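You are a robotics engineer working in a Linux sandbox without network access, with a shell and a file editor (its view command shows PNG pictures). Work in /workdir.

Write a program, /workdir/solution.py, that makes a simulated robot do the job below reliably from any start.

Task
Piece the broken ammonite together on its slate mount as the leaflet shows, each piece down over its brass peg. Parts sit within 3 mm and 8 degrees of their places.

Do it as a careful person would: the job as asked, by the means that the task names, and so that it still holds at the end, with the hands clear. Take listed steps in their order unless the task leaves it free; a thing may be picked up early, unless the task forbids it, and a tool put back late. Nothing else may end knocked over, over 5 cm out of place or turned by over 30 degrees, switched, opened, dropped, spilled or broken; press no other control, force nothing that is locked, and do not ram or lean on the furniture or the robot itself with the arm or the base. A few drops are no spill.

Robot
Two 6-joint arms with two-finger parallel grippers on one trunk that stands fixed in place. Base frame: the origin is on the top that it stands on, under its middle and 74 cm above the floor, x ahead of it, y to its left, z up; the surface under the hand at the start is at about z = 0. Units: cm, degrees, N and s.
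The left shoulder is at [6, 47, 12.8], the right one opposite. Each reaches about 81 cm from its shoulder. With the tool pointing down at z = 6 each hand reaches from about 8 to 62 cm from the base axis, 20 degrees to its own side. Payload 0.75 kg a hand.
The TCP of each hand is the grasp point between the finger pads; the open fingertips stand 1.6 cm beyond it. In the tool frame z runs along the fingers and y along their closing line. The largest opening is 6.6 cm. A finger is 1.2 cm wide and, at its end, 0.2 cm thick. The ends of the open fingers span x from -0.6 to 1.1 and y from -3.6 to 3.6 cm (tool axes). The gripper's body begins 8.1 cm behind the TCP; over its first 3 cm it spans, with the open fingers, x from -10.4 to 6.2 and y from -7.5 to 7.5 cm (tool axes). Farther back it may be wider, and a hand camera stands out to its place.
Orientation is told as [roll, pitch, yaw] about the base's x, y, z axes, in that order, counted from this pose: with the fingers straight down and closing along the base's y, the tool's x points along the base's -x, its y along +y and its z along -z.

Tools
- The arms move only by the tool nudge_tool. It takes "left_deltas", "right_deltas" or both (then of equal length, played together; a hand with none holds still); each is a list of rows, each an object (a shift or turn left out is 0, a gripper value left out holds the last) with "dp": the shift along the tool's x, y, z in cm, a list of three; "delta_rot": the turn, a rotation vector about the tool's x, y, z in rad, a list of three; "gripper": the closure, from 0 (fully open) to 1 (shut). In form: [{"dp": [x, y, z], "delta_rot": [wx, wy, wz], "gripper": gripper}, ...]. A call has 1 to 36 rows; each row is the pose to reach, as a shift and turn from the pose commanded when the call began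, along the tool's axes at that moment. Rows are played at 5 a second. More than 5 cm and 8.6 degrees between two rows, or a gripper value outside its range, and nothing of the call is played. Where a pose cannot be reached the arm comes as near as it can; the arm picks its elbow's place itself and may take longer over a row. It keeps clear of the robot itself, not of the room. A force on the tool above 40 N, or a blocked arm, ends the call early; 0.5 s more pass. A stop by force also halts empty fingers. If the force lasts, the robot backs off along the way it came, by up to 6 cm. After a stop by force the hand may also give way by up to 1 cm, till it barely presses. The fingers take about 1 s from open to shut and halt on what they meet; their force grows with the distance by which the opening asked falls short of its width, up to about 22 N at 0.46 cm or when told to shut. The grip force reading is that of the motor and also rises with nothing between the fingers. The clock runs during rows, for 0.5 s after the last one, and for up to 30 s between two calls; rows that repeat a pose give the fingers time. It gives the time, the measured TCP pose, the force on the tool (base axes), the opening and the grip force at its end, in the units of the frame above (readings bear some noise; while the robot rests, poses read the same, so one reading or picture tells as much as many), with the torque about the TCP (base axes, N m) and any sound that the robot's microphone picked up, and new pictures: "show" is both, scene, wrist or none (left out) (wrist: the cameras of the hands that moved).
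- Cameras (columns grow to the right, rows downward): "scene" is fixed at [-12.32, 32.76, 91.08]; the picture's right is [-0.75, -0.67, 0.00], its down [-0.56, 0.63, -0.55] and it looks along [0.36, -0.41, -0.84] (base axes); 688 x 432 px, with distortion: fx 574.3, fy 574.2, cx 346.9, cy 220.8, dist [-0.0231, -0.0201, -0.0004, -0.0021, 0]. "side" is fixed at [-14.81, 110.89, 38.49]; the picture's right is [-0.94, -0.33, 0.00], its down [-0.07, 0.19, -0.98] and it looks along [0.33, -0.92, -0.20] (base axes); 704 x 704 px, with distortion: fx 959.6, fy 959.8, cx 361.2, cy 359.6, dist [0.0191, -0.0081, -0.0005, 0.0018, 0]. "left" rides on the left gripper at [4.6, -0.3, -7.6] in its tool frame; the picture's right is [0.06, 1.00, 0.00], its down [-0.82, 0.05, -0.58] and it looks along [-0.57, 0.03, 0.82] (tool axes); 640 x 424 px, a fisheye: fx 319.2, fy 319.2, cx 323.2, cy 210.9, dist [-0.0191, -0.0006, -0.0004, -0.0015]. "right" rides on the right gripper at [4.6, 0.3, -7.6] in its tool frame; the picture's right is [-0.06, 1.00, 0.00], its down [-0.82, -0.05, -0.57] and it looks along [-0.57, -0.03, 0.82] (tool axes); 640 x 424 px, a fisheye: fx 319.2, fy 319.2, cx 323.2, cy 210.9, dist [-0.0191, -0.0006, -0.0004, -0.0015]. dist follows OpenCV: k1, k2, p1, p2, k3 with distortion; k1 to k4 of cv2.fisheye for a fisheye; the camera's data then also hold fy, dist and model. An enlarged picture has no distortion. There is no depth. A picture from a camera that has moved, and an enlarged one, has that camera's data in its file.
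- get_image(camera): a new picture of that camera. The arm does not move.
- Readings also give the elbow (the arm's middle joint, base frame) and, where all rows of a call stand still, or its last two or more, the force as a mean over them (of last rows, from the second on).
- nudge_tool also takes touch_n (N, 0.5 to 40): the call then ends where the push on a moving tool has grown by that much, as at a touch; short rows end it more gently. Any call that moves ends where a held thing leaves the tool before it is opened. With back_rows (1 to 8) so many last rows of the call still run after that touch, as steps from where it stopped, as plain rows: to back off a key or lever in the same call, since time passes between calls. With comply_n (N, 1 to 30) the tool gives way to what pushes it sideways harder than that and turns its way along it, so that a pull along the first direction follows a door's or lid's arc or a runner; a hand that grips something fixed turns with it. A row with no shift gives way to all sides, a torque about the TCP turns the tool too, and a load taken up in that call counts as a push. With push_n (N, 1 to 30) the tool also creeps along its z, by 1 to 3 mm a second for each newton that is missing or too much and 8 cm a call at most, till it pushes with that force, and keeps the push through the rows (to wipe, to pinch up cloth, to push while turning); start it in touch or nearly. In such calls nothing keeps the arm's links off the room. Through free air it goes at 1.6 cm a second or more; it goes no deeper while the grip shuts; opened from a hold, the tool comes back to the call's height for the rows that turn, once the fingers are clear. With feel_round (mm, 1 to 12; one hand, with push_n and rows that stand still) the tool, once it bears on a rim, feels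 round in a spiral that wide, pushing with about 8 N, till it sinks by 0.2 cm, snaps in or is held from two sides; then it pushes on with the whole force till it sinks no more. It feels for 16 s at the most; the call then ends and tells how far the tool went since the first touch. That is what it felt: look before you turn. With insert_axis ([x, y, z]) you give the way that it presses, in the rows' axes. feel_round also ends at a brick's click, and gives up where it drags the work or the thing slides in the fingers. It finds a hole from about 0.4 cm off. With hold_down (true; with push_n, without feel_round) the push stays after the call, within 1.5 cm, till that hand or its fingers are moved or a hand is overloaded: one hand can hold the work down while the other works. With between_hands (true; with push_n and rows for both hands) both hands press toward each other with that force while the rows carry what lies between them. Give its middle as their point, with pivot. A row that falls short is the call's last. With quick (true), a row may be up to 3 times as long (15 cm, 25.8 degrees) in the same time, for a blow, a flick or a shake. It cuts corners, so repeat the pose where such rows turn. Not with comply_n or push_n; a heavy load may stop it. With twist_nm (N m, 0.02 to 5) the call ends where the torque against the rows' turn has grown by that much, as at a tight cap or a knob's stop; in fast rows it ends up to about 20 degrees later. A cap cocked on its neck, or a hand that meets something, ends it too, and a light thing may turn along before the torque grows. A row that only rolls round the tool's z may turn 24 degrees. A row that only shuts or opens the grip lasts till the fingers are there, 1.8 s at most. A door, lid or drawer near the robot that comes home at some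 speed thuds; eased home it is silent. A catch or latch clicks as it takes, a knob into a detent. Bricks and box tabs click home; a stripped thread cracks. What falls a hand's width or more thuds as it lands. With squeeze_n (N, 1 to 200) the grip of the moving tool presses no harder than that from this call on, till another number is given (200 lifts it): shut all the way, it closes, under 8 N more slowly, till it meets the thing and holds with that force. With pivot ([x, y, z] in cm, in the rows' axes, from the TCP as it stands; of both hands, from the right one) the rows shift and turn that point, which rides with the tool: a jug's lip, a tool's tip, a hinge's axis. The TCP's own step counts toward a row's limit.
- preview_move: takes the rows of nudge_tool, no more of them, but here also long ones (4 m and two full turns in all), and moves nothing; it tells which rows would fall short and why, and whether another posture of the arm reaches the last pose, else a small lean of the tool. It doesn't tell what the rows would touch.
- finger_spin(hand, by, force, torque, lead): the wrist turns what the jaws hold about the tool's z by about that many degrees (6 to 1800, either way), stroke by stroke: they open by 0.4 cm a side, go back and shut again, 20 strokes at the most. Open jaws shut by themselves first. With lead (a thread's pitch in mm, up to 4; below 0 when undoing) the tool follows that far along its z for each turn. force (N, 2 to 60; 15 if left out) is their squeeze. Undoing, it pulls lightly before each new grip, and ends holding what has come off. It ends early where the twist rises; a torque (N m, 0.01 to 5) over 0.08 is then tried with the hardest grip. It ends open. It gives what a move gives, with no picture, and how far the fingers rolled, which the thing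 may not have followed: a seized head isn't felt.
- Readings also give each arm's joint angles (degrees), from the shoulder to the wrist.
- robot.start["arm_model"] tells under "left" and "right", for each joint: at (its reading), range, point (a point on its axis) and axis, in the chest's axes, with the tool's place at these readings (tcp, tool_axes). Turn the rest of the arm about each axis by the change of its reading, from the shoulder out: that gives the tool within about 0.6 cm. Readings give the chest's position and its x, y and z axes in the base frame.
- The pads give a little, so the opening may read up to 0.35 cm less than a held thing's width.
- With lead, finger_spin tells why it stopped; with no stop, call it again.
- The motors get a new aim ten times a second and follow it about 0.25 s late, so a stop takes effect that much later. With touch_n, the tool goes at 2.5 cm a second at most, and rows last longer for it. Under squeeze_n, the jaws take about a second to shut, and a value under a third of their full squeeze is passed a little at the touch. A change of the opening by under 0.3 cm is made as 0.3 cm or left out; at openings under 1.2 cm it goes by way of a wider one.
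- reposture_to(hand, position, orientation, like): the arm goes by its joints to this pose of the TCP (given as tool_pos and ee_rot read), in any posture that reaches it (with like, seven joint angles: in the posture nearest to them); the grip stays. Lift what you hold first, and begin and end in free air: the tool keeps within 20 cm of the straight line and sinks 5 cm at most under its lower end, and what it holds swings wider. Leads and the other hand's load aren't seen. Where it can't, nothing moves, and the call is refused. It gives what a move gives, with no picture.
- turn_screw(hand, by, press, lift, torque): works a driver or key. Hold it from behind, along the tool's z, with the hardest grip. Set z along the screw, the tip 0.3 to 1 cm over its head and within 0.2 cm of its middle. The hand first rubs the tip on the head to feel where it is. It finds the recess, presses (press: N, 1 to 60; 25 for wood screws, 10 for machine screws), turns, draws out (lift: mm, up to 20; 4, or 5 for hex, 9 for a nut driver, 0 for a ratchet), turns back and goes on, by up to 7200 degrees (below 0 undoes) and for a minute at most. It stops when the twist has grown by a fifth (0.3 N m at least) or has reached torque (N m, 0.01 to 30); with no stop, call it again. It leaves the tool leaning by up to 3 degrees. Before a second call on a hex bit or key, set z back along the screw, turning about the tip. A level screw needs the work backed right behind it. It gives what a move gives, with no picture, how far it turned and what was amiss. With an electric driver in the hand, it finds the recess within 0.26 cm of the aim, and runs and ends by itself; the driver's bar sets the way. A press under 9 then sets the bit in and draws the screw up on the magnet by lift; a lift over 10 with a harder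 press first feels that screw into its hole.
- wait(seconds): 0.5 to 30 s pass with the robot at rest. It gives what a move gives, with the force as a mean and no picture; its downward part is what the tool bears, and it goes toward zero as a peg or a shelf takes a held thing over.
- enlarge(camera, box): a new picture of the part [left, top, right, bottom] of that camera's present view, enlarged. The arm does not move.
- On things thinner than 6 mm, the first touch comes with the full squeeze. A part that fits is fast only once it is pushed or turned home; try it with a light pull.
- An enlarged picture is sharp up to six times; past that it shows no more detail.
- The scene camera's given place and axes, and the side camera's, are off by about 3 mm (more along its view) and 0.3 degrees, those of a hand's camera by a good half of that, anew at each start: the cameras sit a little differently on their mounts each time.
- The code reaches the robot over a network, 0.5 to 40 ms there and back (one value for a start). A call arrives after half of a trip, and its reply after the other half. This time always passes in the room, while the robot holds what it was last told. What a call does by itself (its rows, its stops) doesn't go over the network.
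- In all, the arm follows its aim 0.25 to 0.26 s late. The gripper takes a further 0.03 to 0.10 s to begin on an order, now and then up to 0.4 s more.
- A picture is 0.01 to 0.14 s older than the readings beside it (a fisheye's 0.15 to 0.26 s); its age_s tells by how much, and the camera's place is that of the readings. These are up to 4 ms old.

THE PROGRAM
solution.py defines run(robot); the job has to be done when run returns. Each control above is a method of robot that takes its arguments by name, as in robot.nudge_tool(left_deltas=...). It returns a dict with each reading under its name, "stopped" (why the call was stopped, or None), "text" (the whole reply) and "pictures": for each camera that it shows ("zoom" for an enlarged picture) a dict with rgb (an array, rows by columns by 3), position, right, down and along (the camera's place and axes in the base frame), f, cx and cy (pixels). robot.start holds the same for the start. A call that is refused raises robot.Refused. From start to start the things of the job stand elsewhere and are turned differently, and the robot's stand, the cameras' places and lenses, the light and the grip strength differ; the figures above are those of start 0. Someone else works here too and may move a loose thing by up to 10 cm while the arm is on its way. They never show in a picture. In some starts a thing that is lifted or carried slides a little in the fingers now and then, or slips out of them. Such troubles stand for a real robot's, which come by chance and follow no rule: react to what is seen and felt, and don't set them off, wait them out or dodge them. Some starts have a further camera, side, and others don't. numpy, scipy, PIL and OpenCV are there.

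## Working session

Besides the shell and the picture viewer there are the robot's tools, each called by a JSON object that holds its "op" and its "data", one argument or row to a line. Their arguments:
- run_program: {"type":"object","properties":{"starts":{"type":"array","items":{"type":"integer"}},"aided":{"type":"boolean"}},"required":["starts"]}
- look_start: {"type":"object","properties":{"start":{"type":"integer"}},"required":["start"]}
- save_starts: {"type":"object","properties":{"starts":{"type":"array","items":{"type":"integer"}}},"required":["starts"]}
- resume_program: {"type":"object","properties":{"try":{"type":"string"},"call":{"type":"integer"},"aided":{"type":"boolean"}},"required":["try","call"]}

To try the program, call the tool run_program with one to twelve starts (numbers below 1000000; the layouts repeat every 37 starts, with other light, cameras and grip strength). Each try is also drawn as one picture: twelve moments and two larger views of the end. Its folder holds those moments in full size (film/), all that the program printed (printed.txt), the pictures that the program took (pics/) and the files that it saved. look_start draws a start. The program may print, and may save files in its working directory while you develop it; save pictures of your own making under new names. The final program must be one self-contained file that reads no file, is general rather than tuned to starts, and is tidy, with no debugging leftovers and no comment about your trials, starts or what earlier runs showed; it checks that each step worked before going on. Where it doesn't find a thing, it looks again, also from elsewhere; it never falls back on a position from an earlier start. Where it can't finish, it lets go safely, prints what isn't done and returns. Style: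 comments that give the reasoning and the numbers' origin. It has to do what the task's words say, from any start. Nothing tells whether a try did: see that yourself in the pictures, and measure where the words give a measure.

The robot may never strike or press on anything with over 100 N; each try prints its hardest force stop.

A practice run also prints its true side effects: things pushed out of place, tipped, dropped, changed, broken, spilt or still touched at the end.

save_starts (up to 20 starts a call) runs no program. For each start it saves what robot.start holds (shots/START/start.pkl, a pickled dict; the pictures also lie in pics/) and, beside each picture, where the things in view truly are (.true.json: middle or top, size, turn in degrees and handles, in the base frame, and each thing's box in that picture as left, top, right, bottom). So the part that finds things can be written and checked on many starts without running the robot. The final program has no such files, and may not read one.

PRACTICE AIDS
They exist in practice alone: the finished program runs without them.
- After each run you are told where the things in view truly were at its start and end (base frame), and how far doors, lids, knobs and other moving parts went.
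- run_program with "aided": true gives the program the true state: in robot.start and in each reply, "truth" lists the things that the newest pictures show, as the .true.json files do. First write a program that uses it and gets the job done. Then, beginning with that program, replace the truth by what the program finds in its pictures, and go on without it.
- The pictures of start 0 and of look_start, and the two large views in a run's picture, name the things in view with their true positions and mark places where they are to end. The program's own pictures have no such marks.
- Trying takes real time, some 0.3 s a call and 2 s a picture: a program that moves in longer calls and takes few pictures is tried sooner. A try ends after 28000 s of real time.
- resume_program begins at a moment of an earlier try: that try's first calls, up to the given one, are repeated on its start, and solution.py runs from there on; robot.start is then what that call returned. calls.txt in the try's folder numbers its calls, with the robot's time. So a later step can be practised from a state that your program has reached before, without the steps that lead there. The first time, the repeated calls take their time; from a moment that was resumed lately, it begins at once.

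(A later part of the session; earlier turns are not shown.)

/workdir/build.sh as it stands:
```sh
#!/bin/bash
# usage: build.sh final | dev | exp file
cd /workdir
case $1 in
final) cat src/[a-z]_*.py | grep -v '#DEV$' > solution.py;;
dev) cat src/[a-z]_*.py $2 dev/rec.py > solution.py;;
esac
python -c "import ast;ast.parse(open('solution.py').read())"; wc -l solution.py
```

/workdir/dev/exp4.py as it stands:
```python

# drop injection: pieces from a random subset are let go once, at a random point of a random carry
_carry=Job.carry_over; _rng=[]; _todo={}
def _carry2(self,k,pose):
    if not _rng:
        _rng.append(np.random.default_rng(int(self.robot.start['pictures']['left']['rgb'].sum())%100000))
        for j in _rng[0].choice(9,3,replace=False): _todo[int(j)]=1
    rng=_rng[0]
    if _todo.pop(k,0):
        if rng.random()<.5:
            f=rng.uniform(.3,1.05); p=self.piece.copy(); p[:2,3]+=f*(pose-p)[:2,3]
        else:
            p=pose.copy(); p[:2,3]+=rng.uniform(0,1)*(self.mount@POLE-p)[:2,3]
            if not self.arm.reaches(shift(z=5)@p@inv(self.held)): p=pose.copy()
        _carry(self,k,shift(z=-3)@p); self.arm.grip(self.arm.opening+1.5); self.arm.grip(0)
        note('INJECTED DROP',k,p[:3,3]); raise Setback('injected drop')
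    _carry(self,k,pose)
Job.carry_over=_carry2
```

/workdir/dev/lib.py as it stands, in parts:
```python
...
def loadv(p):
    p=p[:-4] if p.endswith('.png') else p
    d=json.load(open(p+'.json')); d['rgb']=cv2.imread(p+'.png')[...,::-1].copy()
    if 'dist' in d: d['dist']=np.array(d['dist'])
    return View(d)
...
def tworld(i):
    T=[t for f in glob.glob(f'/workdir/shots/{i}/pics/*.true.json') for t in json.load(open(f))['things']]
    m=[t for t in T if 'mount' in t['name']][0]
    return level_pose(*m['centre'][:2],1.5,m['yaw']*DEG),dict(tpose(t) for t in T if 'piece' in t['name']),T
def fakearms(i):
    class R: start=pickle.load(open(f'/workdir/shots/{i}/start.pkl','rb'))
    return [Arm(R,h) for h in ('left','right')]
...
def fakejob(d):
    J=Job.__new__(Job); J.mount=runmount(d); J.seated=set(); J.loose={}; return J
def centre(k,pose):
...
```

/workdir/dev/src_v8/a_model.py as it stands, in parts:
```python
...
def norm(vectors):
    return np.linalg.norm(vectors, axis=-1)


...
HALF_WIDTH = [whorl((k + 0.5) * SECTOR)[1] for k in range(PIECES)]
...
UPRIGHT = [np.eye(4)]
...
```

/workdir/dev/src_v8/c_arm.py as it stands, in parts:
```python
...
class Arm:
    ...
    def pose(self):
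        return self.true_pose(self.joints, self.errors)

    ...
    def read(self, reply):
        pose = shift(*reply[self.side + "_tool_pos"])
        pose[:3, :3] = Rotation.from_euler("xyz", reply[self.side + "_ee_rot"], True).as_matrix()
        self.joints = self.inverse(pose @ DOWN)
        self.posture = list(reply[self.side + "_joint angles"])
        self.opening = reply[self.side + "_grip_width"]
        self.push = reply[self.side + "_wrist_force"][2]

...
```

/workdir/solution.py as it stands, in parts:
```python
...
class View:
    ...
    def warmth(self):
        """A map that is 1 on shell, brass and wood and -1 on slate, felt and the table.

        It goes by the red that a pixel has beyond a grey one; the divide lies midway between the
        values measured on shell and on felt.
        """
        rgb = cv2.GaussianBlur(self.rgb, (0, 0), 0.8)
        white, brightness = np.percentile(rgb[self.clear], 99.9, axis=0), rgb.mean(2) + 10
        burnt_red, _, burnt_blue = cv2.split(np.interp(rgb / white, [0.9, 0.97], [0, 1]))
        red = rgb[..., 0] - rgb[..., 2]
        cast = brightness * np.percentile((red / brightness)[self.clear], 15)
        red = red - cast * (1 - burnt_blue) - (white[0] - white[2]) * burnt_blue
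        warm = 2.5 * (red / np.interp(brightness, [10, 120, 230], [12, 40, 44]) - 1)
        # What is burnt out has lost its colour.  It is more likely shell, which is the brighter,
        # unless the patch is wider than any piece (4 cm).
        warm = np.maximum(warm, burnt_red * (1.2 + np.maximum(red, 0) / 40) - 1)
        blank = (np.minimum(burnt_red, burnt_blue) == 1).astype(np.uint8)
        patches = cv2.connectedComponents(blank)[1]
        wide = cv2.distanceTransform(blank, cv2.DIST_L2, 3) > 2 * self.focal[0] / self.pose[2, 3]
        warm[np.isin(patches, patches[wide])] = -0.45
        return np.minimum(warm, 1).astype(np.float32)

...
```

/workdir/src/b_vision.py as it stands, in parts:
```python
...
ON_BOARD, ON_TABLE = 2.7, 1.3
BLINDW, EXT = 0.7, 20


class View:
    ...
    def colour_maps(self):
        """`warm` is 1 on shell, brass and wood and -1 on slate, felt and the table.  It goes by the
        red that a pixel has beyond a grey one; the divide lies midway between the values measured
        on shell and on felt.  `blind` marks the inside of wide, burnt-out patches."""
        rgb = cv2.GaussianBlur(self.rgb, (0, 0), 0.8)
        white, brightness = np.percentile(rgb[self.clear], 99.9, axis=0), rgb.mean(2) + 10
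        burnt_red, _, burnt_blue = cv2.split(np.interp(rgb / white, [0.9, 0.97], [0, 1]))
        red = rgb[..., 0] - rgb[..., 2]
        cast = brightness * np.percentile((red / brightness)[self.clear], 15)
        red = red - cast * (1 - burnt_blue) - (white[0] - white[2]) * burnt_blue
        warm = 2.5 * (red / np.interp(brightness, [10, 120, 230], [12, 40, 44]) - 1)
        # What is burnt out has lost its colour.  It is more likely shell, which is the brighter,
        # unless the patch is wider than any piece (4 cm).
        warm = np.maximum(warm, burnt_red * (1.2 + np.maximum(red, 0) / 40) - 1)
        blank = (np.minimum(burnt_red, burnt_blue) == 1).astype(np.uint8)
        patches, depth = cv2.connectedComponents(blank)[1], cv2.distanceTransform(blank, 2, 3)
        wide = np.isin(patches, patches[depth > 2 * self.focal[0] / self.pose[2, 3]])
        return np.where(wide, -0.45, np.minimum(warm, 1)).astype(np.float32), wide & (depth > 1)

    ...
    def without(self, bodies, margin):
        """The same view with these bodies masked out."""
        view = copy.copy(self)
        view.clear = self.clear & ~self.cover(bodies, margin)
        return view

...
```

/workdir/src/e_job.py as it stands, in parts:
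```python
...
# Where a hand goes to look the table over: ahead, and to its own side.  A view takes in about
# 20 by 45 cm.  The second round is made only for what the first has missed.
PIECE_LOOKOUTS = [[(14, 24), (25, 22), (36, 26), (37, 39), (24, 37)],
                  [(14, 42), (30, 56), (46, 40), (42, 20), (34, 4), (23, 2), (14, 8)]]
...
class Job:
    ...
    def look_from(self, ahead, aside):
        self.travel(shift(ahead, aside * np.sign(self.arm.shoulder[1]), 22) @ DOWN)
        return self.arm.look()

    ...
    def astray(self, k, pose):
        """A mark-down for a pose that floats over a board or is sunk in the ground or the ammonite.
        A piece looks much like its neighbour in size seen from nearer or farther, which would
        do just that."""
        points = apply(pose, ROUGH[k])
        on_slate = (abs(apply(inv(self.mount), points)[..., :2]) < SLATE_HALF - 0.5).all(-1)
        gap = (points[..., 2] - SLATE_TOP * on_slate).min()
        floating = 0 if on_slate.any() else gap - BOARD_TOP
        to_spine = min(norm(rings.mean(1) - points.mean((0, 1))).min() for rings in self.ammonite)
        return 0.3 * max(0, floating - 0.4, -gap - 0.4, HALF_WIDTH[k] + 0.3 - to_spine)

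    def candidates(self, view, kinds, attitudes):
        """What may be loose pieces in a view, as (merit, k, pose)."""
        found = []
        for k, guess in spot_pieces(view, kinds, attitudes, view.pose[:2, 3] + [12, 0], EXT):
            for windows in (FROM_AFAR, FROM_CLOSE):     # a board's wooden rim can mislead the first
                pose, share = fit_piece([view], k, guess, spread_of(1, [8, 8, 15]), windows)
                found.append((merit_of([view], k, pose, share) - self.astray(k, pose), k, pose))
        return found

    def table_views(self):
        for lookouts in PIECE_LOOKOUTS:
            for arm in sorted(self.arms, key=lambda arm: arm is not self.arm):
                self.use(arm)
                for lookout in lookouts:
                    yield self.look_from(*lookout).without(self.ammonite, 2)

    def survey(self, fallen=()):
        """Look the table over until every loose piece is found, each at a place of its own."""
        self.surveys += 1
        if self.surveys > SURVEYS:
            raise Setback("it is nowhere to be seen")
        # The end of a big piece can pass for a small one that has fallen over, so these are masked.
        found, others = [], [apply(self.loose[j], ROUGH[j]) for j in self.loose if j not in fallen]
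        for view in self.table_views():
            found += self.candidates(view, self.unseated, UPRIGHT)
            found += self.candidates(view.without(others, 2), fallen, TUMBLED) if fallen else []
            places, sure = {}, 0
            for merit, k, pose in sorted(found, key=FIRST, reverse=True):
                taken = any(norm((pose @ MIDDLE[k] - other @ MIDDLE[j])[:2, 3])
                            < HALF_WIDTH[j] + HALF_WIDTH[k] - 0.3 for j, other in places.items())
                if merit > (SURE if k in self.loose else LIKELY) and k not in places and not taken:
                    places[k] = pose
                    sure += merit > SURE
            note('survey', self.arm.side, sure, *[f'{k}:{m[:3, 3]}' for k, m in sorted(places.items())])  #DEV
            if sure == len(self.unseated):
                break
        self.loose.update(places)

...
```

```bash
cd /workdir && python - <<'E'
p='src/b_vision.py';s=open(p).read()
s=s.replace("BLINDW, EXT = 0.7, 20\n","").replace("BLINDW","0.7")
s=s.replace("""        patches, depth = cv2.connectedComponents(blank)[1], cv2.distanceTransform(blank, 2, 3)
""","""        patches = cv2.connectedComponents(blank)[1]
        depth = cv2.distanceTransform(blank, cv2.DIST_L2, cv2.DIST_MASK_3)
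""")
open(p,'w').write(s)
p='src/e_job.py';s=open(p).read()
s=s.replace("view.pose[:2, 3] + [12, 0], EXT):","view.pose[:2, 3] + [12, 0], extent):").replace("def candidates(self, view, kinds, attitudes):","def candidates(self, view, kinds, attitudes, extent=SURVEY_EXTENTS[0]):")
s=s.replace("""# 20 by 45 cm.  The second round is made only for what the first has missed.
""","""# 20 by 45 cm.  The second round is made only for what the first has missed, and searches each
# view farther out, so that both cameras get to see the middle of the table.
SURVEY_EXTENTS = 20, 32
""")
s=s.replace("        for lookouts in PIECE_LOOKOUTS:\n","        for lookouts, extent in zip(PIECE_LOOKOUTS, SURVEY_EXTENTS):\n").replace("yield self.look_from(*lookout).without(self.ammonite, 2)\n","yield self.look_from(*lookout).without(self.ammonite, 2), extent\n")
s=s.replace("        for view in self.table_views():\n            found += self.candidates(view, self.unseated, UPRIGHT)","        for view, extent in self.table_views():\n            found += self.candidates(view, self.unseated, UPRIGHT, extent)")
s=s.replace('''        do just that."""
''','''        do just that; and the leaflet's pictures of pieces seem to lie beyond the arms' reach."""
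''')
s=s.replace("""        return 0.3 * max(0, floating - 0.4, -gap - 0.4, HALF_WIDTH[k] + 0.3 - to_spine)
""","""        beyond = min(norm((pose[:3, 3] - arm.shoulder)[:2]) for arm in self.arms) - 65
        return 0.3 * max(0, floating - 0.4, -gap - 0.4, HALF_WIDTH[k] + 0.3 - to_spine, beyond)
""")
open(p,'w').write(s)
p='dev/lib.py';s=open(p).read()
s=s.replace("J.seated=set(); J.loose={}; return J","J.seated=set(); J.loose={}; J.arms=fakearms(0); return J")
open(p,'w').write(s)
E
grep -n "table_views\|\.candidates(" src/*.py; ./build.sh dev; awk 'length>100' src/*.py | grep -v '#DEV$'; cd dev; cat > t46.py <<'E'
from lib import *
R=[]
for i in range(37):
    M,P,T=tworld(i); A=fakearms(i); R.append(max(min(norm((p[:3,3]-a.shoulder)[:2]) for a in A) for p in P.values()))
print(np.sort(R)[-6:],A[0].shoulder)
B=[]
for d in sorted(glob.glob('../runs/03[046]_start*'))+sorted(glob.glob('../runs/029_start*')):
    F=sorted(f for f in glob.glob(d+'/pics/*.png') if 'left' in f or 'right' in f)[2::6][:20]
    b=[loadv(f).blind[:100].mean() for f in F]; B.append((round(max(b),3),d[-4:]))
print(sorted(B)[::-1][:20])
E
python t46.py
```

```text
src/e_job.py:166:    def table_views(self):
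src/e_job.py:180:        for view, extent in self.table_views():
src/e_job.py:181:            found += self.candidates(view, self.unseated, UPRIGHT, extent)
src/e_job.py:182:            found += self.candidates(view.without(others, 2), fallen, TUMBLED) if fallen else []
1691 solution.py
[51.26 51.46 51.99 52.31 53.49 55.14] [ 6.   46.99 12.82]
[(np.float64(0.557), '1031'), (np.float64(0.31), 't157'), (np.float64(0.261), '1015'), (np.float64(0.156), '1031'), (np.float64(0.114), '1001'), (np.float64(0.078), '1001'), (np.float64(0.061), 't197'), (np.float64(0.037), 'rt33'), (np.float64(0.0), '1035'), (np.float64(0.0), '1034'), (np.float64(0.0), '1033'), (np.float64(0.0), '1032'), (np.float64(0.0), '1030'), (np.float64(0.0), '1029'), (np.float64(0.0), '1028'), (np.float64(0.0), '1027'), (np.float64(0.0), '1026'), (np.float64(0.0), '1025'), (np.float64(0.0), '1024'), (np.float64(0.0), '1023')]
```

{"op": "run_program", "data": {
  "starts": [1031,157,1015],
  "aided": true
}}

```text
start 1031: the program ran to its end; ended at 823 s after 363 calls; force stops 0; side effects: none; picture: runs/037_start1031/film.png
truly, at the start (base frame, cm): slate mount middle [31.6, -6.2, 1.8], turned -91.0 degrees; ammonite piece middle [40.4, -39.3, 2.8], turned 165.0 degrees; ammonite piece middle [44.2, 27.9, 2.7], turned 172.0 degrees; ammonite piece middle [28.6, 21.2, 2.5], turned -82.0 degrees; ammonite piece middle [18.2, -26.5, 2.0], turned -177.0 degrees; ammonite piece middle [34.7, -25.6, 2.2], turned 12.0 degrees; ammonite piece middle [40.2, 12.7, 2.1], turned -175.0 degrees; ammonite piece middle [25.4, -38.5, 2.0], turned -28.0 degrees; ammonite piece middle [40.6, 18.6, 1.9], turned 164.0 degrees; ammonite piece middle [31.6, 11.7, 1.8], turned -31.0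 degrees; fossil board middle [32.3, 21.8, 0.4], turned -97.0 degrees; ammonite leaflet middle [60.5, -10.0, 13.3], turned -86.0 degrees; fossil board middle [33.5, -33.5, 0.4], turned -90.0 degrees
truly, at the end (base frame, cm): slate mount middle [31.6, -6.3, 1.8], turned -91.0 degrees; ammonite piece middle [25.8, -10.6, 3.6], turned 127.0 degrees; ammonite piece middle [24.8, -2.7, 3.5], turned 75.0 degrees; ammonite piece middle [29.8, 2.2, 3.3], turned 23.0 degrees; ammonite piece middle [36.2, 1.4, 3.2], turned -29.0 degrees; ammonite piece middle [39.1, -3.6, 3.0], turned -80.0 degrees; ammonite piece middle [37.2, -8.3, 2.9], turned -132.0 degrees; ammonite piece middle [32.7, -9.6, 2.8], turned 176.0 degrees; ammonite piece middle [29.4, -7.2, 2.7], turned 122.0 degrees; ammonite piece middle [29.3, -3.5, 2.6], turned 71.0 degrees; duster middle [29.7, -59.6, 2.3], its own corners [[35.3, -58.7, 0.1], [30.0, -68.4, 0.8], [25.6, -68.2, 0.1], [31.3, -48.8, 0.9]], 19% lying open; fossil board middle [33.5, -33.5, 0.4], turned -90.0 degrees; fossil board middle [32.3, 21.8, 0.4], turned -97.0 degrees
All nine pieces sit on their pegs.
calls 364 pics 118 cpu 100

start 157: the program ran to its end; ended at 1084 s after 467 calls; force stops 0; side effects: none; picture: runs/037_start157/film.png
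truly, at the start (base frame, cm): slate mount middle [30.4, -6.9, 1.8], turned -90.0 degrees; ammonite piece middle [37.7, -41.2, 2.8], turned 18.0 degrees; ammonite piece middle [43.5, 27.2, 2.7], turned -31.0 degrees; ammonite piece middle [26.5, 16.9, 2.5], turned -106.0 degrees; ammonite piece middle [26.4, -30.6, 2.4], turned 108.0 degrees; ammonite piece middle [40.9, -28.3, 2.2], turned -144.0 degrees; ammonite piece middle [43.1, 15.9, 2.1], turned 120.0 degrees; ammonite piece middle [25.8, -39.7, 2.0], turned -30.0 degrees; ammonite piece middle [25.9, 25.8, 1.9], turned 167.0 degrees; ammonite piece middle [34.7, 12.6, 1.8], turned -94.0 degrees; fossil board middle [33.5, 21.6, 0.4], turned -86.0 degrees; ammonite leaflet middle [59.3, -9.6, 13.3], turned -92.0 degrees; fossil board middle [33.5, -33.5, 0.4], turned -90.0 degrees
truly, at the end (base frame, cm): slate mount middle [30.4, -6.9, 1.8], turned -90.0 degrees; ammonite piece middle [24.7, -11.3, 3.6], turned 129.0 degrees; ammonite piece middle [23.6, -3.6, 3.5], turned 77.0 degrees; ammonite piece middle [28.5, 1.5, 3.3], turned 25.0 degrees; ammonite piece middle [34.7, 0.8, 3.2], turned -28.0 degrees; ammonite piece middle [37.8, -4.0, 3.0], turned -79.0 degrees; ammonite piece middle [36.0, -8.8, 2.9], turned -131.0 degrees; ammonite piece middle [31.6, -10.3, 2.8], turned 177.0 degrees; ammonite piece middle [28.2, -7.9, 2.7], turned 125.0 degrees; ammonite piece middle [28.0, -4.2, 2.6], turned 73.0 degrees; duster middle [29.7, -59.6, 2.3], its own corners [[35.3, -58.7, 0.1], [30.1, -68.4, 0.8], [25.6, -68.2, 0.1], [31.3, -48.8, 0.9]], 19% lying open; fossil board middle [33.5, -33.5, 0.4], turned -90.0 degrees; fossil board middle [33.5, 21.7, 0.4], turned -86.0 degrees
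piece 1: the left arm stopped: stopped in row 18 (left hand): the held thing left the tool; the commanded pose is now the measured one
piece 1: it does not seem to sit in its outline
piece 3: it is not in the fingers
All nine pieces sit on their pegs.
calls 468 pics 133 cpu 135

start 1015: the program ran to its end; ended at 753 s after 370 calls; force stops 0; side effects: none; picture: runs/037_start1015/film.png
truly, at the start (base frame, cm): slate mount middle [32.1, -6.6, 1.8], turned 6.0 degrees; ammonite piece middle [47.9, -37.4, 2.7], turned -8.0 degrees; ammonite piece middle [36.2, 27.1, 2.7], turned -15.0 degrees; ammonite piece middle [34.4, 19.6, 2.5], turned 3.0 degrees; ammonite piece middle [22.0, -24.2, 2.4], turned -1.0 degrees; ammonite piece middle [34.6, -34.1, 2.2], turned 145.0 degrees; ammonite piece middle [43.7, 18.0, 2.1], turned -170.0 degrees; ammonite piece middle [25.7, -39.7, 2.0], turned -30.0 degrees; ammonite piece middle [26.1, 26.6, 1.9], turned 162.0 degrees; ammonite piece middle [34.8, 11.6, 1.8], turned 162.0 degrees; fossil board middle [33.2, 20.7, 0.4], turned -88.0 degrees; ammonite leaflet middle [62.0, -3.6, 13.3], turned -90.0 degrees; fossil board middle [33.5, -33.5, 0.4], turned -90.0 degrees
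truly, at the end (base frame, cm): slate mount middle [32.1, -6.6, 1.8], turned 6.0 degrees; ammonite piece middle [37.1, -11.8, 3.6], turned -136.0 degrees; ammonite piece middle [29.4, -13.7, 3.5], turned 173.0 degrees; ammonite piece middle [24.0, -9.3, 3.3], turned 119.0 degrees; ammonite piece middle [23.9, -3.0, 3.2], turned 68.0 degrees; ammonite piece middle [28.5, 0.5, 3.0], turned 16.0 degrees; ammonite piece middle [33.5, -0.8, 2.9], turned -35.0 degrees; ammonite piece middle [35.3, -5.1, 2.8], turned -86.0 degrees; ammonite piece middle [33.3, -8.7, 2.7], turned -140.0 degrees; ammonite piece middle [29.6, -9.3, 2.6], turned 168.0 degrees; duster middle [29.7, -59.6, 2.3], its own corners [[35.3, -58.7, 0.1], [30.0, -68.4, 0.8], [25.6, -68.2, 0.1], [31.3, -48.8, 0.9]], 19% lying open; fossil board middle [33.5, -33.5, 0.4], turned -90.0 degrees; fossil board middle [33.2, 20.7, 0.4], turned -88.0 degrees
All nine pieces sit on their pegs.
calls 371 pics 112 cpu 36
```

```bash
cd /workdir && cp -r src dev/src_v9 && ./build.sh dev dev/exp4.py
```

```text
1709 solution.py
```

{"op": "run_program", "data": {
  "starts": [240,241,242,243,244,245],
  "aided": true
}}

```text
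start 240: the program ran to its end; ended at 903 s after 420 calls; force stops 0; side effects: none; picture: runs/038_start240/film.png
truly, at the start (base frame, cm): slate mount middle [32.5, -1.0, 1.8], turned -90.0 degrees; ammonite piece middle [42.0, -35.3, 2.8], turned 5.0 degrees; ammonite piece middle [39.4, 30.9, 2.7], turned 10.0 degrees; ammonite piece middle [26.1, 22.4, 2.5], turned -110.0 degrees; ammonite piece middle [17.3, -20.9, 1.6], turned -103.0 degrees; ammonite piece middle [35.6, -19.0, 2.2], turned -27.0 degrees; ammonite piece middle [38.3, 17.3, 2.1], turned -122.0 degrees; ammonite piece middle [25.7, -34.7, 2.0], turned -30.0 degrees; ammonite piece middle [26.7, 32.7, 1.9], turned 160.0 degrees; ammonite piece middle [36.3, 24.4, 1.8], turned 171.0 degrees; ammonite leaflet middle [61.3, 0.1, 13.3], turned -85.0 degrees; fossil board middle [33.5, -28.5, 0.4], turned -90.0 degrees; fossil board middle [33.5, 26.5, 0.4], turned -90.0 degrees
truly, at the end (base frame, cm): slate mount middle [32.5, -1.0, 1.8], turned -90.0 degrees; ammonite piece middle [26.7, -5.5, 3.6], turned 128.0 degrees; ammonite piece middle [25.6, 2.4, 3.5], turned 76.0 degrees; ammonite piece middle [30.6, 7.4, 3.3], turned 24.0 degrees; ammonite piece middle [36.9, 6.7, 3.2], turned -28.0 degrees; ammonite piece middle [40.0, 1.8, 3.0], turned -80.0 degrees; ammonite piece middle [38.1, -3.0, 2.9], turned -131.0 degrees; ammonite piece middle [33.7, -4.3, 2.8], turned 177.0 degrees; ammonite piece middle [30.3, -2.1, 2.7], turned 124.0 degrees; ammonite piece middle [30.1, 1.8, 2.6], turned 72.0 degrees; duster middle [29.7, -54.6, 2.3], its own corners [[35.3, -53.7, 0.1], [30.0, -63.4, 0.8], [25.6, -63.2, 0.1], [31.3, -43.8, 0.9]], 19% lying open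; fossil board middle [33.5, -28.5, 0.4], turned -90.0 degrees; fossil board middle [33.5, 26.5, 0.4], turned -90.0 degrees
piece 5: injected drop
piece 7: injected drop
piece 8: injected drop
All nine pieces sit on their pegs.
calls 421 pics 127 cpu 85

start 241: the program ran to its end; ended at 1527 s after 631 calls; force stops 0; side effects: none; picture: runs/038_start241/film.png
truly, at the start (base frame, cm): slate mount middle [32.5, -6.0, 1.8], turned -90.0 degrees; ammonite piece middle [46.4, -38.3, 2.8], turned 180.0 degrees; ammonite piece middle [36.1, 25.5, 2.7], turned 157.0 degrees; ammonite piece middle [26.1, 17.4, 2.5], turned -110.0 degrees; ammonite piece middle [16.0, -27.0, 1.6], turned -81.0 degrees; ammonite piece middle [42.4, -23.0, 2.2], turned 2.0 degrees; ammonite piece middle [44.5, 11.5, 2.1], turned 155.0 degrees; ammonite piece middle [25.8, -39.7, 2.0], turned -30.0 degrees; ammonite piece middle [26.7, 27.7, 1.9], turned 160.0 degrees; ammonite piece middle [34.5, 16.6, 1.8], turned -75.0 degrees; fossil board middle [33.5, 21.5, 0.4], turned -90.0 degrees; ammonite leaflet middle [60.9, -9.5, 13.3], turned -87.0 degrees; fossil board middle [33.5, -33.5, 0.4], turned -90.0 degrees
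truly, at the end (base frame, cm): slate mount middle [32.5, -6.0, 1.8], turned -90.0 degrees; ammonite piece middle [26.8, -10.4, 3.6], turned 128.0 degrees; ammonite piece middle [25.7, -2.6, 3.5], turned 76.0 degrees; ammonite piece middle [30.6, 2.5, 3.3], turned 24.0 degrees; ammonite piece middle [36.9, 1.7, 3.2], turned -28.0 degrees; ammonite piece middle [40.0, -3.1, 3.0], turned -80.0 degrees; ammonite piece middle [38.1, -7.9, 2.9], turned -133.0 degrees; ammonite piece middle [33.7, -9.3, 2.8], turned 177.0 degrees; ammonite piece middle [30.3, -7.0, 2.7], turned 123.0 degrees; ammonite piece middle [30.0, -3.2, 2.6], turned 73.0 degrees; duster middle [29.7, -59.6, 2.3], its own corners [[35.3, -58.7, 0.1], [30.1, -68.4, 0.8], [25.6, -68.2, 0.1], [31.3, -48.8, 0.9]], 19% lying open; fossil board middle [33.5, -33.5, 0.4], turned -90.0 degrees; fossil board middle [33.5, 21.7, 0.4], turned -90.0 degrees
piece 3: injected drop
piece 5: injected drop
piece 6: the right arm stopped: out of reach
piece 7: injected drop
piece 7: the fingers did not get down beside it
All nine pieces sit on their pegs.
calls 632 pics 193 cpu 222

start 242: the program ran to its end; ended at 1284 s after 563 calls; force stops 0; side effects: none; picture: runs/038_start242/film.png
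truly, at the start (base frame, cm): slate mount middle [33.1, -5.6, 1.8], turned -88.0 degrees; ammonite piece middle [44.8, -37.0, 2.8], turned 27.0 degrees; ammonite piece middle [45.6, 27.6, 2.7], turned 110.0 degrees; ammonite piece middle [26.1, 17.4, 2.5], turned -110.0 degrees; ammonite piece middle [22.2, -27.6, 2.4], turned -99.0 degrees; ammonite piece middle [44.5, -26.5, 2.2], turned -115.0 degrees; ammonite piece middle [44.9, 16.9, 2.1], turned 43.0 degrees; ammonite piece middle [25.7, -39.7, 2.0], turned -30.0 degrees; ammonite piece middle [36.7, 14.4, 1.9], turned -106.0 degrees; ammonite piece middle [34.9, 21.6, 1.8], turned 69.0 degrees; fossil board middle [33.5, 21.5, 0.4], turned -90.0 degrees; fossil board middle [33.5, -33.5, 0.4], turned -90.0 degrees; ammonite leaflet middle [62.1, -9.1, 13.3], turned -90.0 degrees
truly, at the end (base frame, cm): slate mount middle [33.1, -5.6, 1.8], turned -88.0 degrees; ammonite piece middle [27.4, -10.3, 3.6], turned 130.0 degrees; ammonite piece middle [26.1, -2.5, 3.5], turned 78.0 degrees; ammonite piece middle [30.9, 2.8, 3.3], turned 27.0 degrees; ammonite piece middle [37.1, 2.2, 3.2], turned -25.0 degrees; ammonite piece middle [40.4, -2.5, 3.0], turned -78.0 degrees; ammonite piece middle [38.8, -7.4, 2.9], turned -130.0 degrees; ammonite piece middle [34.4, -9.0, 2.8], turned 178.0 degrees; ammonite piece middle [30.9, -6.7, 2.7], turned 123.0 degrees; ammonite piece middle [30.6, -3.1, 2.6], turned 74.0 degrees; duster middle [29.7, -59.6, 2.3], its own corners [[35.3, -58.7, 0.1], [30.0, -68.4, 0.8], [25.6, -68.2, 0.1], [31.3, -48.8, 0.9]], 19% lying open; fossil board middle [33.5, -33.5, 0.4], turned -90.0 degrees; fossil board middle [33.5, 21.5, 0.4], turned -90.0 degrees
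piece 2: injected drop
piece 3: injected drop
piece 4: injected drop
piece 4: it clings to a finger
piece 5: it has swung in the fingers on its way down
All nine pieces sit on their pegs.
calls 564 pics 156 cpu 135

start 243: the program ran to its end; ended at 954 s after 435 calls; force stops 0; side effects: none; picture: runs/038_start243/film.png
truly, at the start (base frame, cm): slate mount middle [32.2, -5.2, 1.8], turned -90.0 degrees; ammonite piece middle [58.3, -35.0, 2.0], turned -158.0 degrees; ammonite piece middle [39.4, 25.9, 2.7], turned 10.0 degrees; ammonite piece middle [26.1, 17.4, 2.5], turned -110.0 degrees; ammonite piece middle [25.8, -25.9, 2.4], turned -80.0 degrees; ammonite piece middle [33.1, -29.9, 2.2], turned 58.0 degrees; ammonite piece middle [45.0, 17.1, 2.1], turned -138.0 degrees; ammonite piece middle [25.9, -40.2, 2.0], turned -35.0 degrees; ammonite piece middle [30.9, 28.4, 1.9], turned -95.0 degrees; ammonite piece middle [35.7, 15.1, 1.8], turned 121.0 degrees; ammonite leaflet middle [62.0, -0.7, 13.3], turned -89.0 degrees; fossil board middle [33.5, 21.5, 0.4], turned -90.0 degrees; fossil board middle [34.2, -34.8, 0.4], turned -95.0 degrees
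truly, at the end (base frame, cm): slate mount middle [32.2, -5.2, 1.8], turned -90.0 degrees; ammonite piece middle [26.5, -9.6, 3.6], turned 129.0 degrees; ammonite piece middle [25.4, -1.9, 3.5], turned 76.0 degrees; ammonite piece middle [30.3, 3.2, 3.3], turned 24.0 degrees; ammonite piece middle [36.6, 2.5, 3.2], turned -27.0 degrees; ammonite piece middle [39.7, -2.4, 3.0], turned -80.0 degrees; ammonite piece middle [37.9, -7.2, 2.9], turned -132.0 degrees; ammonite piece middle [33.4, -8.6, 2.8], turned 176.0 degrees; ammonite piece middle [30.0, -6.2, 2.7], turned 123.0 degrees; ammonite piece middle [29.8, -2.4, 2.6], turned 73.0 degrees; duster middle [29.7, -59.6, 2.3], its own corners [[35.3, -58.7, 0.1], [30.0, -68.4, 0.8], [25.6, -68.2, 0.1], [31.3, -48.8, 0.9]], 19% lying open; fossil board middle [34.2, -34.8, 0.4], turned -95.0 degrees; fossil board middle [33.5, 21.5, 0.4], turned -90.0 degrees
piece 3: injected drop
piece 5: injected drop
piece 8: injected drop
All nine pieces sit on their pegs.
calls 436 pics 130 cpu 91

start 244: the program ran to its end; ended at 1083 s after 463 calls; force stops 0; side effects: none; picture: runs/038_start244/film.png
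truly, at the start (base frame, cm): slate mount middle [31.4, -0.8, 1.8], turned -90.0 degrees; ammonite piece middle [35.4, -34.4, 2.8], turned -85.0 degrees; ammonite piece middle [44.3, 30.6, 2.7], turned -123.0 degrees; ammonite piece middle [26.8, 23.1, 2.5], turned -112.0 degrees; ammonite piece middle [23.5, -20.0, 2.4], turned -145.0 degrees; ammonite piece middle [44.2, -21.8, 2.2], turned 23.0 degrees; ammonite piece middle [41.6, 20.3, 2.1], turned -62.0 degrees; ammonite piece middle [26.2, -34.7, 2.0], turned -26.0 degrees; ammonite piece middle [27.7, 33.4, 1.9], turned 158.0 degrees; ammonite piece middle [35.1, 22.0, 1.8], turned -77.0 degrees; fossil board middle [34.3, 27.0, 0.4], turned -92.0 degrees; ammonite leaflet middle [62.1, 1.4, 13.3], turned -87.0 degrees; fossil board middle [33.5, -28.1, 0.4], turned -86.0 degrees
truly, at the end (base frame, cm): slate mount middle [31.5, -0.6, 1.8], turned -90.0 degrees; ammonite piece middle [25.8, -5.1, 3.6], turned 129.0 degrees; ammonite piece middle [24.6, 2.7, 3.5], turned 77.0 degrees; ammonite piece middle [29.6, 7.8, 3.3], turned 24.0 degrees; ammonite piece middle [35.9, 7.1, 3.2], turned -28.0 degrees; ammonite piece middle [39.0, 2.2, 3.0], turned -79.0 degrees; ammonite piece middle [37.2, -2.6, 2.9], turned -132.0 degrees; ammonite piece middle [32.7, -4.0, 2.8], turned 177.0 degrees; ammonite piece middle [29.3, -1.6, 2.7], turned 125.0 degrees; ammonite piece middle [29.0, 2.1, 2.6], turned 73.0 degrees; duster middle [29.7, -54.6, 2.3], its own corners [[35.3, -53.7, 0.1], [30.0, -63.4, 0.8], [25.6, -63.2, 0.1], [31.3, -43.8, 0.9]], 19% lying open; fossil board middle [34.3, 27.0, 0.4], turned -92.0 degrees; fossil board middle [33.5, -28.0, 0.4], turned -86.0 degrees
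piece 1: injected drop
piece 3: injected drop
piece 5: injected drop
All nine pieces sit on their pegs.
calls 464 pics 147 cpu 158

start 245: the program ran to its end; ended at 1042 s after 475 calls; force stops 0; side effects: none; picture: runs/038_start245/film.png
truly, at the start (base frame, cm): slate mount middle [34.3, 9.6, 1.8], turned -90.0 degrees; ammonite piece middle [32.6, -13.2, 2.8], turned 173.0 degrees; ammonite piece middle [43.3, 40.4, 2.7], turned 178.0 degrees; ammonite piece middle [26.5, 33.2, 2.5], turned -113.0 degrees; ammonite piece middle [18.8, -11.2, 2.0], turned -44.0 degrees; ammonite piece middle [43.1, -11.9, 2.2], turned 51.0 degrees; ammonite piece middle [41.2, 28.6, 2.1], turned -79.0 degrees; ammonite piece middle [25.7, -24.7, 2.0], turned -30.0 degrees; ammonite piece middle [30.9, 43.0, 1.9], turned 52.0 degrees; ammonite piece middle [33.3, 28.1, 1.8], turned 109.0 degrees; duster middle [29.7, -44.6, 2.3], its own corners [[35.3, -43.7, 0.1], [30.0, -53.4, 0.8], [25.6, -53.2, 0.1], [31.3, -33.8, 0.9]], 19% lying open; fossil board middle [34.0, 37.0, 0.4], turned -93.0 degrees; fossil board middle [33.5, -18.5, 0.4], turned -90.0 degrees
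truly, at the end (base frame, cm): slate mount middle [34.3, 9.6, 1.8], turned -90.0 degrees; ammonite piece middle [28.5, 5.2, 3.6], turned 128.0 degrees; ammonite piece middle [27.5, 13.0, 3.5], turned 76.0 degrees; ammonite piece middle [32.4, 18.0, 3.3], turned 24.0 degrees; ammonite piece middle [38.8, 17.2, 3.2], turned -28.0 degrees; ammonite piece middle [41.8, 12.4, 3.0], turned -80.0 degrees; ammonite piece middle [39.9, 7.6, 2.9], turned -133.0 degrees; ammonite piece middle [35.5, 6.2, 2.8], turned 176.0 degrees; ammonite piece middle [32.1, 8.6, 2.7], turned 123.0 degrees; ammonite piece middle [31.9, 12.4, 2.6], turned 72.0 degrees; duster middle [29.7, -44.6, 2.3], its own corners [[35.3, -43.7, 0.1], [30.0, -53.4, 0.8], [25.6, -53.2, 0.1], [31.3, -33.8, 0.9]], 19% lying open; fossil board middle [34.0, 37.0, 0.4], turned -93.0 degrees; fossil board middle [33.5, -18.5, 0.4], turned -90.0 degrees
piece 3: injected drop
piece 7: injected drop
piece 8: injected drop
All nine pieces sit on their pegs.
calls 476 pics 140 cpu 74
```

```bash
cd /workdir && ./build.sh final && cp solution.py dev/solution_v9.py; awk 'length>100' solution.py; grep -nE '#DEV|truth|note\(|keep\(|INJECT|open\(|pickle|\bstart [0-9]|\brun [0-9]|trial' solution.py; python -m pyflakes solution.py 2>&1 | head; python -c "import solution"; sed -n 1,40p solution.py; grep -n "print(" solution.py
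```

```text
1635 solution.py
python3.13: No module named pyflakes
"""Piece the broken ammonite together on its slate mount, smallest piece first, as in the leaflet.

A socket finds its peg only from about 2 mm off, while the arms' readings are wrong by millimetres
and degrees.  So the white outlines on the mount serve as a calibration target for both arms, and
each piece is steered by the hand's camera, which sees the held piece and the outlines at once.

Units are cm and radians.  Poses are 4 x 4 matrices, in the base frame unless named otherwise.
"""
import collections
import copy
import itertools
import math
import operator
from functools import partial

import cv2
import numpy as np
from scipy.ndimage import gaussian_filter1d
from scipy.optimize import least_squares
from scipy.spatial import cKDTree
from scipy.spatial.transform import Rotation

DEG = math.pi / 180
FIRST = operator.itemgetter(0)


# -------------------------------------------------------------------------------------------- poses

def shift(x=0.0, y=0.0, z=0.0):
    pose = np.eye(4)
    pose[:3, 3] = x, y, z
    return pose


def turn(x=0.0, y=0.0, z=0.0):
    """The pose of a rotation vector."""
    pose = np.eye(4)
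    pose[:3, :3] = cv2.Rodrigues(np.array([x, y, z], float))[0]
    return pose

1596:                print(f"{what}: {setback}")
1633:        print(f"Not done: these pieces are not seated (1 is the smallest): {left}.")
1635:        print("All nine pieces sit on their pegs.")
```

```bash
cd /workdir && n=$(grep -n "def check_hold" solution.py | cut -d: -f1); sed -n "$n,\$p" solution.py
```

```text
    def check_hold(self, k, among_others=False):
        """Update `held`, for the piece may have slid in the fingers.  Gives the view."""
        if self.arm.opening < HALF_WIDTH[k]:
            raise Setback("it is not in the fingers")
        view, tool = self.arm.look(), self.arm.pose
        if among_others:
            view = view.without(mount_bodies(self.mount, self.seated), 4)
        pose, share = fit_piece([view], k, self.piece, spread_of(0.02, 0.2), (3, 2, 2))
        # It may have been turned a little as the pads closed, or have swung or slid between them.
        far, loose = (20, 12, 7, 5, 3, 2, 2), spread_of(0.5, [2, 10, 5])
        guesses = [(np.eye(4), spread_of(0.1, [0.3, 0.3, 3]), far)]
        guesses += [(turn(y=pitch * DEG), loose, far) for pitch in (0, -15, 15, -30, 30)]
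        guesses += [(jolt, loose, FROM_CLOSE) for jolt in jolts(20, spread_of(0.1, [2, 5, 2]))]
        for slip, spread, windows in guesses:
            if share > (0.88 if windows is far else 0.75):
                break
            guess = tool @ PAD @ slip @ inv(PAD) @ self.held
            other, other_share = fit_piece([view], k, guess, spread, windows)
            if other_share > share + 0.06:
                pose, share = other, other_share
        if share < 0.5:
            raise Setback("what the fingers hold does not look like it")
        self.held = inv(tool) @ pose
        return view.without([apply(pose, ROUGH[k])], 6)

    def sits(self, k, seat):
        view = self.arm.look().without(mount_bodies(self.mount, self.seated), 3)
        pose, share = fit_piece([view], k, seat, spread_of(0.15, 1.5), (5, 3, 2, 2))
        return share > 0.78 and norm(pose[:3, 3] - seat[:3, 3]) < 0.45

    def inspect(self):
        """Strike off any seated piece in whose place the slate shows."""
        view = self.look_at(self.mount[:3, 3], 0, 0, 0, 14)
        for k in sorted(self.seated):
            own = view.cover([apply(self.mount @ SEAT[k], ROUGH[k])]) & view.clear
            own = cv2.erode(own.astype(np.uint8), disc(3)) > 0
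            own &= ~view.cover(mount_bodies(self.mount, self.seated - {k}))
            bare = (view.warm[own] < -0.9).sum()
            if bare > 20 + 0.35 * own.sum():
                self.seated.remove(k)
                self.loose[k] = self.mount @ SEAT[k]

    # ---- handling a piece

    @property
    def piece(self):
        return self.arm.pose @ self.held

    def move_piece(self, *poses, **options):
        self.arm.move(*(pose @ inv(self.held) for pose in poses), **options)

    def jutting(self, k, pose):
        """How far the fingertips stand out below the held piece when it has this pose."""
        return max(0, lowest(k, pose) - lowest_tip(pose @ inv(self.held), self.arm.opening))

    def carry_over(self, k, pose):
        tool = pose @ inv(self.held)
        hanging = max(tool[2, 3] - lowest(k, pose), self.arm.pose[2, 3] - lowest(k, self.piece))
        self.travel(shift(z=max(0, CARRY_HEIGHT - lowest(k, pose))) @ tool, hanging)

    def pick(self, k, step):
        arm, lying = self.arm, self.loose[k]
        tool = lying @ step.tool
        tool = tool @ shift(z=-max(0, lowest(k, lying) + 0.3 - lowest_tip(tool, step.opening)))
        arm.grip(step.opening)
        arm.move(tool @ shift(z=-HEIGHT[k] - 0.3))
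        arm.move(tool, stride=CREEP, free=False)
        short = (inv(arm.pose) @ lying @ MIDDLE[k])[2, 3] - FINGERTIP   # of the piece's middle
        if short > 0.45 * HALF_WIDTH[k]:    # farther up its flanks slope too much to be held
            raise Setback("the fingers did not get down beside it")
        if short > 0.1:     # a finger that is pressed on to something would jam as it shuts
            arm.move(arm.pose @ shift(z=0.1), free=False)
        arm.grip(0)
        # The fingers centre the piece between them and leave it lying as it was otherwise.
        self.held = inv(arm.pose) @ lying
        self.held[1, 3] += ((inv(step.tool) - self.held) @ MIDDLE[k])[1, 3]
        try:
            self.check_hold(k)
        except Setback:     # whatever it is, it is not to be lifted
            self.let_go(k)
            raise
        arm.move(shift(z=1.5) @ arm.pose, stride=0.8)

    def let_go(self, k):
        """Take the push off, open no wider than the next whorl allows, and draw back."""
        arm, before = self.arm, (self.loose[k], self.held)
        arm.move(arm.pose, free=False)
        self.loose[k], self.held = self.piece, None
        arm.grip(arm.opening + 0.9 + 0.08 * k)
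        if abs(arm.pose[2, 1]) > 0.7:   # a tipped piece sinks as the lower finger slides out
            self.loose[k] = levelled(self.loose[k], SLATE_TOP)
            level_back = shift(*-2 * HALF_WIDTH[k] * arm.pose[:2, 2])
            arm.move(level_back @ arm.pose, stride=0.3, free=False)
        clear = arm.pose @ STANDOFF
        arm.move(clear, shift(z=1) @ clear, stride=0.8)
        arm.grip(0)     # if the piece has come up with one finger, this takes hold of it again
        self.clinging = arm.opening > HALF_WIDTH[k]
        if self.clinging:
            self.loose[k], self.held = before
            raise Setback("it clings to a finger")
        arm.grip(FULL_OPENING)

    def lay_down(self, k, place):
        place = shift(z=self.jutting(k, place)) @ place
        self.move_piece(shift(z=2) @ place, stride=CREEP)   # it may hang lower than it did
        self.arm.lower(shift(z=-0.2) @ place @ inv(self.held), TOUCH)
        self.let_go(k)

    def lever_off(self, k, place):
        """A piece that clings to a finger comes off when one end is pressed on the ground."""
        arm = self.arm
        tools = [swung(k, place, inv(self.held), pitch) @ inv(self.held) for pitch in (25, -25)]
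        tool = min(tools, key=lambda tool: (not arm.reaches(tool), lean_of(tool)))
        arm.move(shift(z=1) @ tool, stride=CREEP)
        arm.grip(arm.opening + 1.3)
        arm.lower(shift(z=-2) @ tool, 2 * TOUCH)
        self.let_go(k)

    def slide(self, k, step):
        """Push the piece with the shut fingertips, and leave it upward and a little backward."""
        arm, start = self.arm, self.loose[k] @ step.tool
        arm.grip(0)
        arm.move(start @ shift(z=-HEIGHT[k]))
        self.loose[k] = step.place
        arm.move(start, step.place @ step.tool, stride=0.5, free=False)
        arm.move(shift(*(start - arm.pose)[:3, 3] / 8) @ arm.pose @ STANDOFF, stride=1)
        arm.grip(FULL_OPENING)

    def find_seat(self, k):
        """The seat's pose as this arm sees it.  The piece is held near it, at the places where most
        of the outlines show beside it."""
        view = self.check_hold(k)
        camera = inv(self.piece) @ view.pose
        lines, seat = apply(self.mount, LINE_POINTS), self.mount @ SEAT[k]
        lookouts = []
        for along, across in itertools.product((0, -2, 2), (0, -3, 3, -5.5, 5.5)):
            pose = raised(seat @ shift(along, across), CARRY_HEIGHT)
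            view.pose = pose @ camera
            free = view.clear & ~view.cover(mount_bodies(self.mount, self.seated), 3)
            showing = inside(free, view.project(lines)) & (norm(lines - seat[:3, 3]) < 12)
            if self.arm.reaches(pose @ inv(self.held)):
                lookouts.append((min(showing.sum(), 70) - math.hypot(along, across), pose))
        # Glare and shadow can blot out lines, so the later looks ask for less.
        for enough, (_, pose) in zip((0.75, 0.6, 0.5), sorted(lookouts, key=FIRST, reverse=True)):
            self.carry_over(k, pose)
            fit = MountFit(self.check_hold(k), self.mount, self.seated, seat[:3, 3],
                           spread_of([0.3, 0.3, 0.05], [0.15, 0.15, 0.7]))
            self.mount_in_doubt = fit.hits < 15 or fit.share < enough
            if not self.mount_in_doubt:
                self.mount = levelled(fit.pose, SLATE_TOP)
                return fit.pose @ SEAT[k]
        raise Setback("its seat is not to be seen where it was, or not within reach")

    def seat_piece(self, k):
        """Put the held piece down over its peg and let go."""
        arm, seat = self.arm, self.find_seat(k)
        drift = np.zeros(2)     # friction takes the hand aside on its way down, alike each time
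        for offset in PEG_SEARCH:
            tool = seat @ inv(self.held)
            # Fingertips that touched the ground at the grip are about flush with the underside.
            # Where they land first, the piece drops the last millimetre down its peg by itself.
            if self.jutting(k, seat) > 0.2 or lean_of(tool) > 38 * DEG or not arm.attains(tool):
                raise Setback("it sits too deep or too far askew in the fingers")
            # The piece comes down a little outward of its place, where the gap between the broken
            # faces is wider, and moves in just above the peg.
            over = seat @ shift(*(offset - drift), PEG_HEIGHT + 0.35)
            for height in (HEIGHT[k], 0.25):
                self.move_piece(over @ shift(0.15, -0.7, height), stride=1.5)
            self.check_hold(k, among_others=True)
            if angle_between(self.piece, seat) > 10 * DEG:
                raise Setback("it has swung in the fingers on its way down")
            self.move_piece(over, stride=0.4)
            for good_enough in (0.06, 0.07, 0.09, 0.11, 0.13):
                error = (over - self.piece)[:3, 3]
                if norm(error[:2]) < good_enough:
                    break
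                arm.trim(self.piece[:3, 3], error)
            above = self.piece
            arm.move(shift(z=(seat - above)[2, 3] - 0.35) @ arm.pose, stride=0.3, free=False)
            drift = np.clip((inv(seat) @ (self.piece - above))[:2, 3], -0.25, 0.25)
            self.check_hold(k, among_others=True)
            height = (self.piece - seat)[2, 3]
            if height < PEG_HEIGHT - 0.3:       # the peg is in the socket
                if height > 0.2:
                    arm.move(shift(z=-height - 0.35) @ arm.pose, stride=0.3, free=False)
                self.let_go(k)
                if not self.sits(k, seat):
                    raise Setback("it does not seem to sit in its outline")
                self.loose[k] = self.mount @ SEAT[k]
                return
            arm.move(shift(z=0.6) @ arm.pose, stride=0.4)
        raise Setback("it does not go down over its peg")

    # ---- the course of the job

    def advance(self, k):
        """Take one step with piece k."""
        step = self.examine(k)
        if self.is_home(k):
            return
        self.failed.append(step)    # until the piece is lifted
        if step.opening == 0:
            self.slide(k, step)
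            return
        self.pick(k, step)
        self.failed = []
        if step.place is None:
            self.seat_piece(k)
        else:
            self.carry_over(k, step.place)
            self.check_hold(k)
            self.lay_down(k, step.place)

    def is_home(self, k):
        """Lying flat this near to its place, a piece can only be down over its peg."""
        return k in self.loose and apart(k, self.loose[k], self.mount @ SEAT[k]) < 0.4

    def free_hand(self, k):
        """After a setback: rise, put down a piece that is still held, and open."""
        arm = self.arm
        if self.held is not None and arm.opening < HALF_WIDTH[k]:
            self.loose[k], self.held = levelled(self.piece, SLATE_TOP), None    # it fell from here
        arm.move(raised(arm.pose, CARRY_HEIGHT + 3), stride=1.5, free=False)
        if self.held is not None:
            place = self.planner(k).place_for(Step(arm, inv(self.held)))
            self.carry_over(k, place)
            put_down = self.lever_off if self.clinging else self.lay_down
            put_down(k, place)
        self.clinging = False
        arm.grip(FULL_OPENING)

    def recover(self, k):
        """After a setback, empty the hand and find out how things stand."""
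        self.free_hand(k)
        if self.arm.interrupted:        # it may have run into the mount
            self.mount_in_doubt = True
            self.arm.move(raised(self.arm.pose, 20), free=False)
            self.arm.reposture(self.arm.pose)
        if self.mount_in_doubt:
            self.mount_in_doubt = False
            self.mount = levelled(self.search_mount(LEVEL)[1].pose, SLATE_TOP)
            self.inspect()
        if len(self.failed) == 2:       # something else may have been put in the fingers' way
            self.survey([k])
        self.search(k)

    def attempt(self, what, action, *arguments, times=1):
        for _ in range(times):
            try:
                action(*arguments)
                return True
            except (Setback, self.robot.Refused) as setback:
                print(f"{what}: {setback}")
        return False

    def work(self):
        if not self.attempt("calibration", self.calibrate, times=4):
            return
        self.attempt("survey", self.survey, times=2)
        steps = collections.Counter()
        while self.unseated and steps[self.unseated[0]] < STEPS_PER_PIECE:
            k = self.unseated[0]
            steps[k] += 1
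            what = f"piece {k + 1}"
            if not (self.attempt(what, self.advance, k)
                    or self.attempt(what, self.recover, k, times=4)):
                return
            if self.is_home(k):
                del self.loose[k]
                self.seated.add(k)
                self.failed = []
            if not self.unseated:
                self.attempt("last look", self.inspect, times=2)

    def withdraw(self):
        if self.held is not None:   # it could not be put back, so it is set down where it is
            k, piece = self.unseated[0], eased(self.arm.pose) @ self.held
            place = shift(z=SLATE_TOP - lowest(k, piece)) @ piece
            if not self.attempt("setting down", self.lay_down, k, place, times=2):
                self.attempt("letting go", self.arm.grip, FULL_OPENING)
        self.attempt("withdrawing", self.use, None, times=3)


def run(robot):
    job = Job(robot)
    job.work()
    job.withdraw()
    if job.unseated:
        left = ", ".join(str(k + 1) for k in job.unseated)
        print(f"Not done: these pieces are not seated (1 is the smallest): {left}.")
    else:
        print("All nine pieces sit on their pegs.")
```

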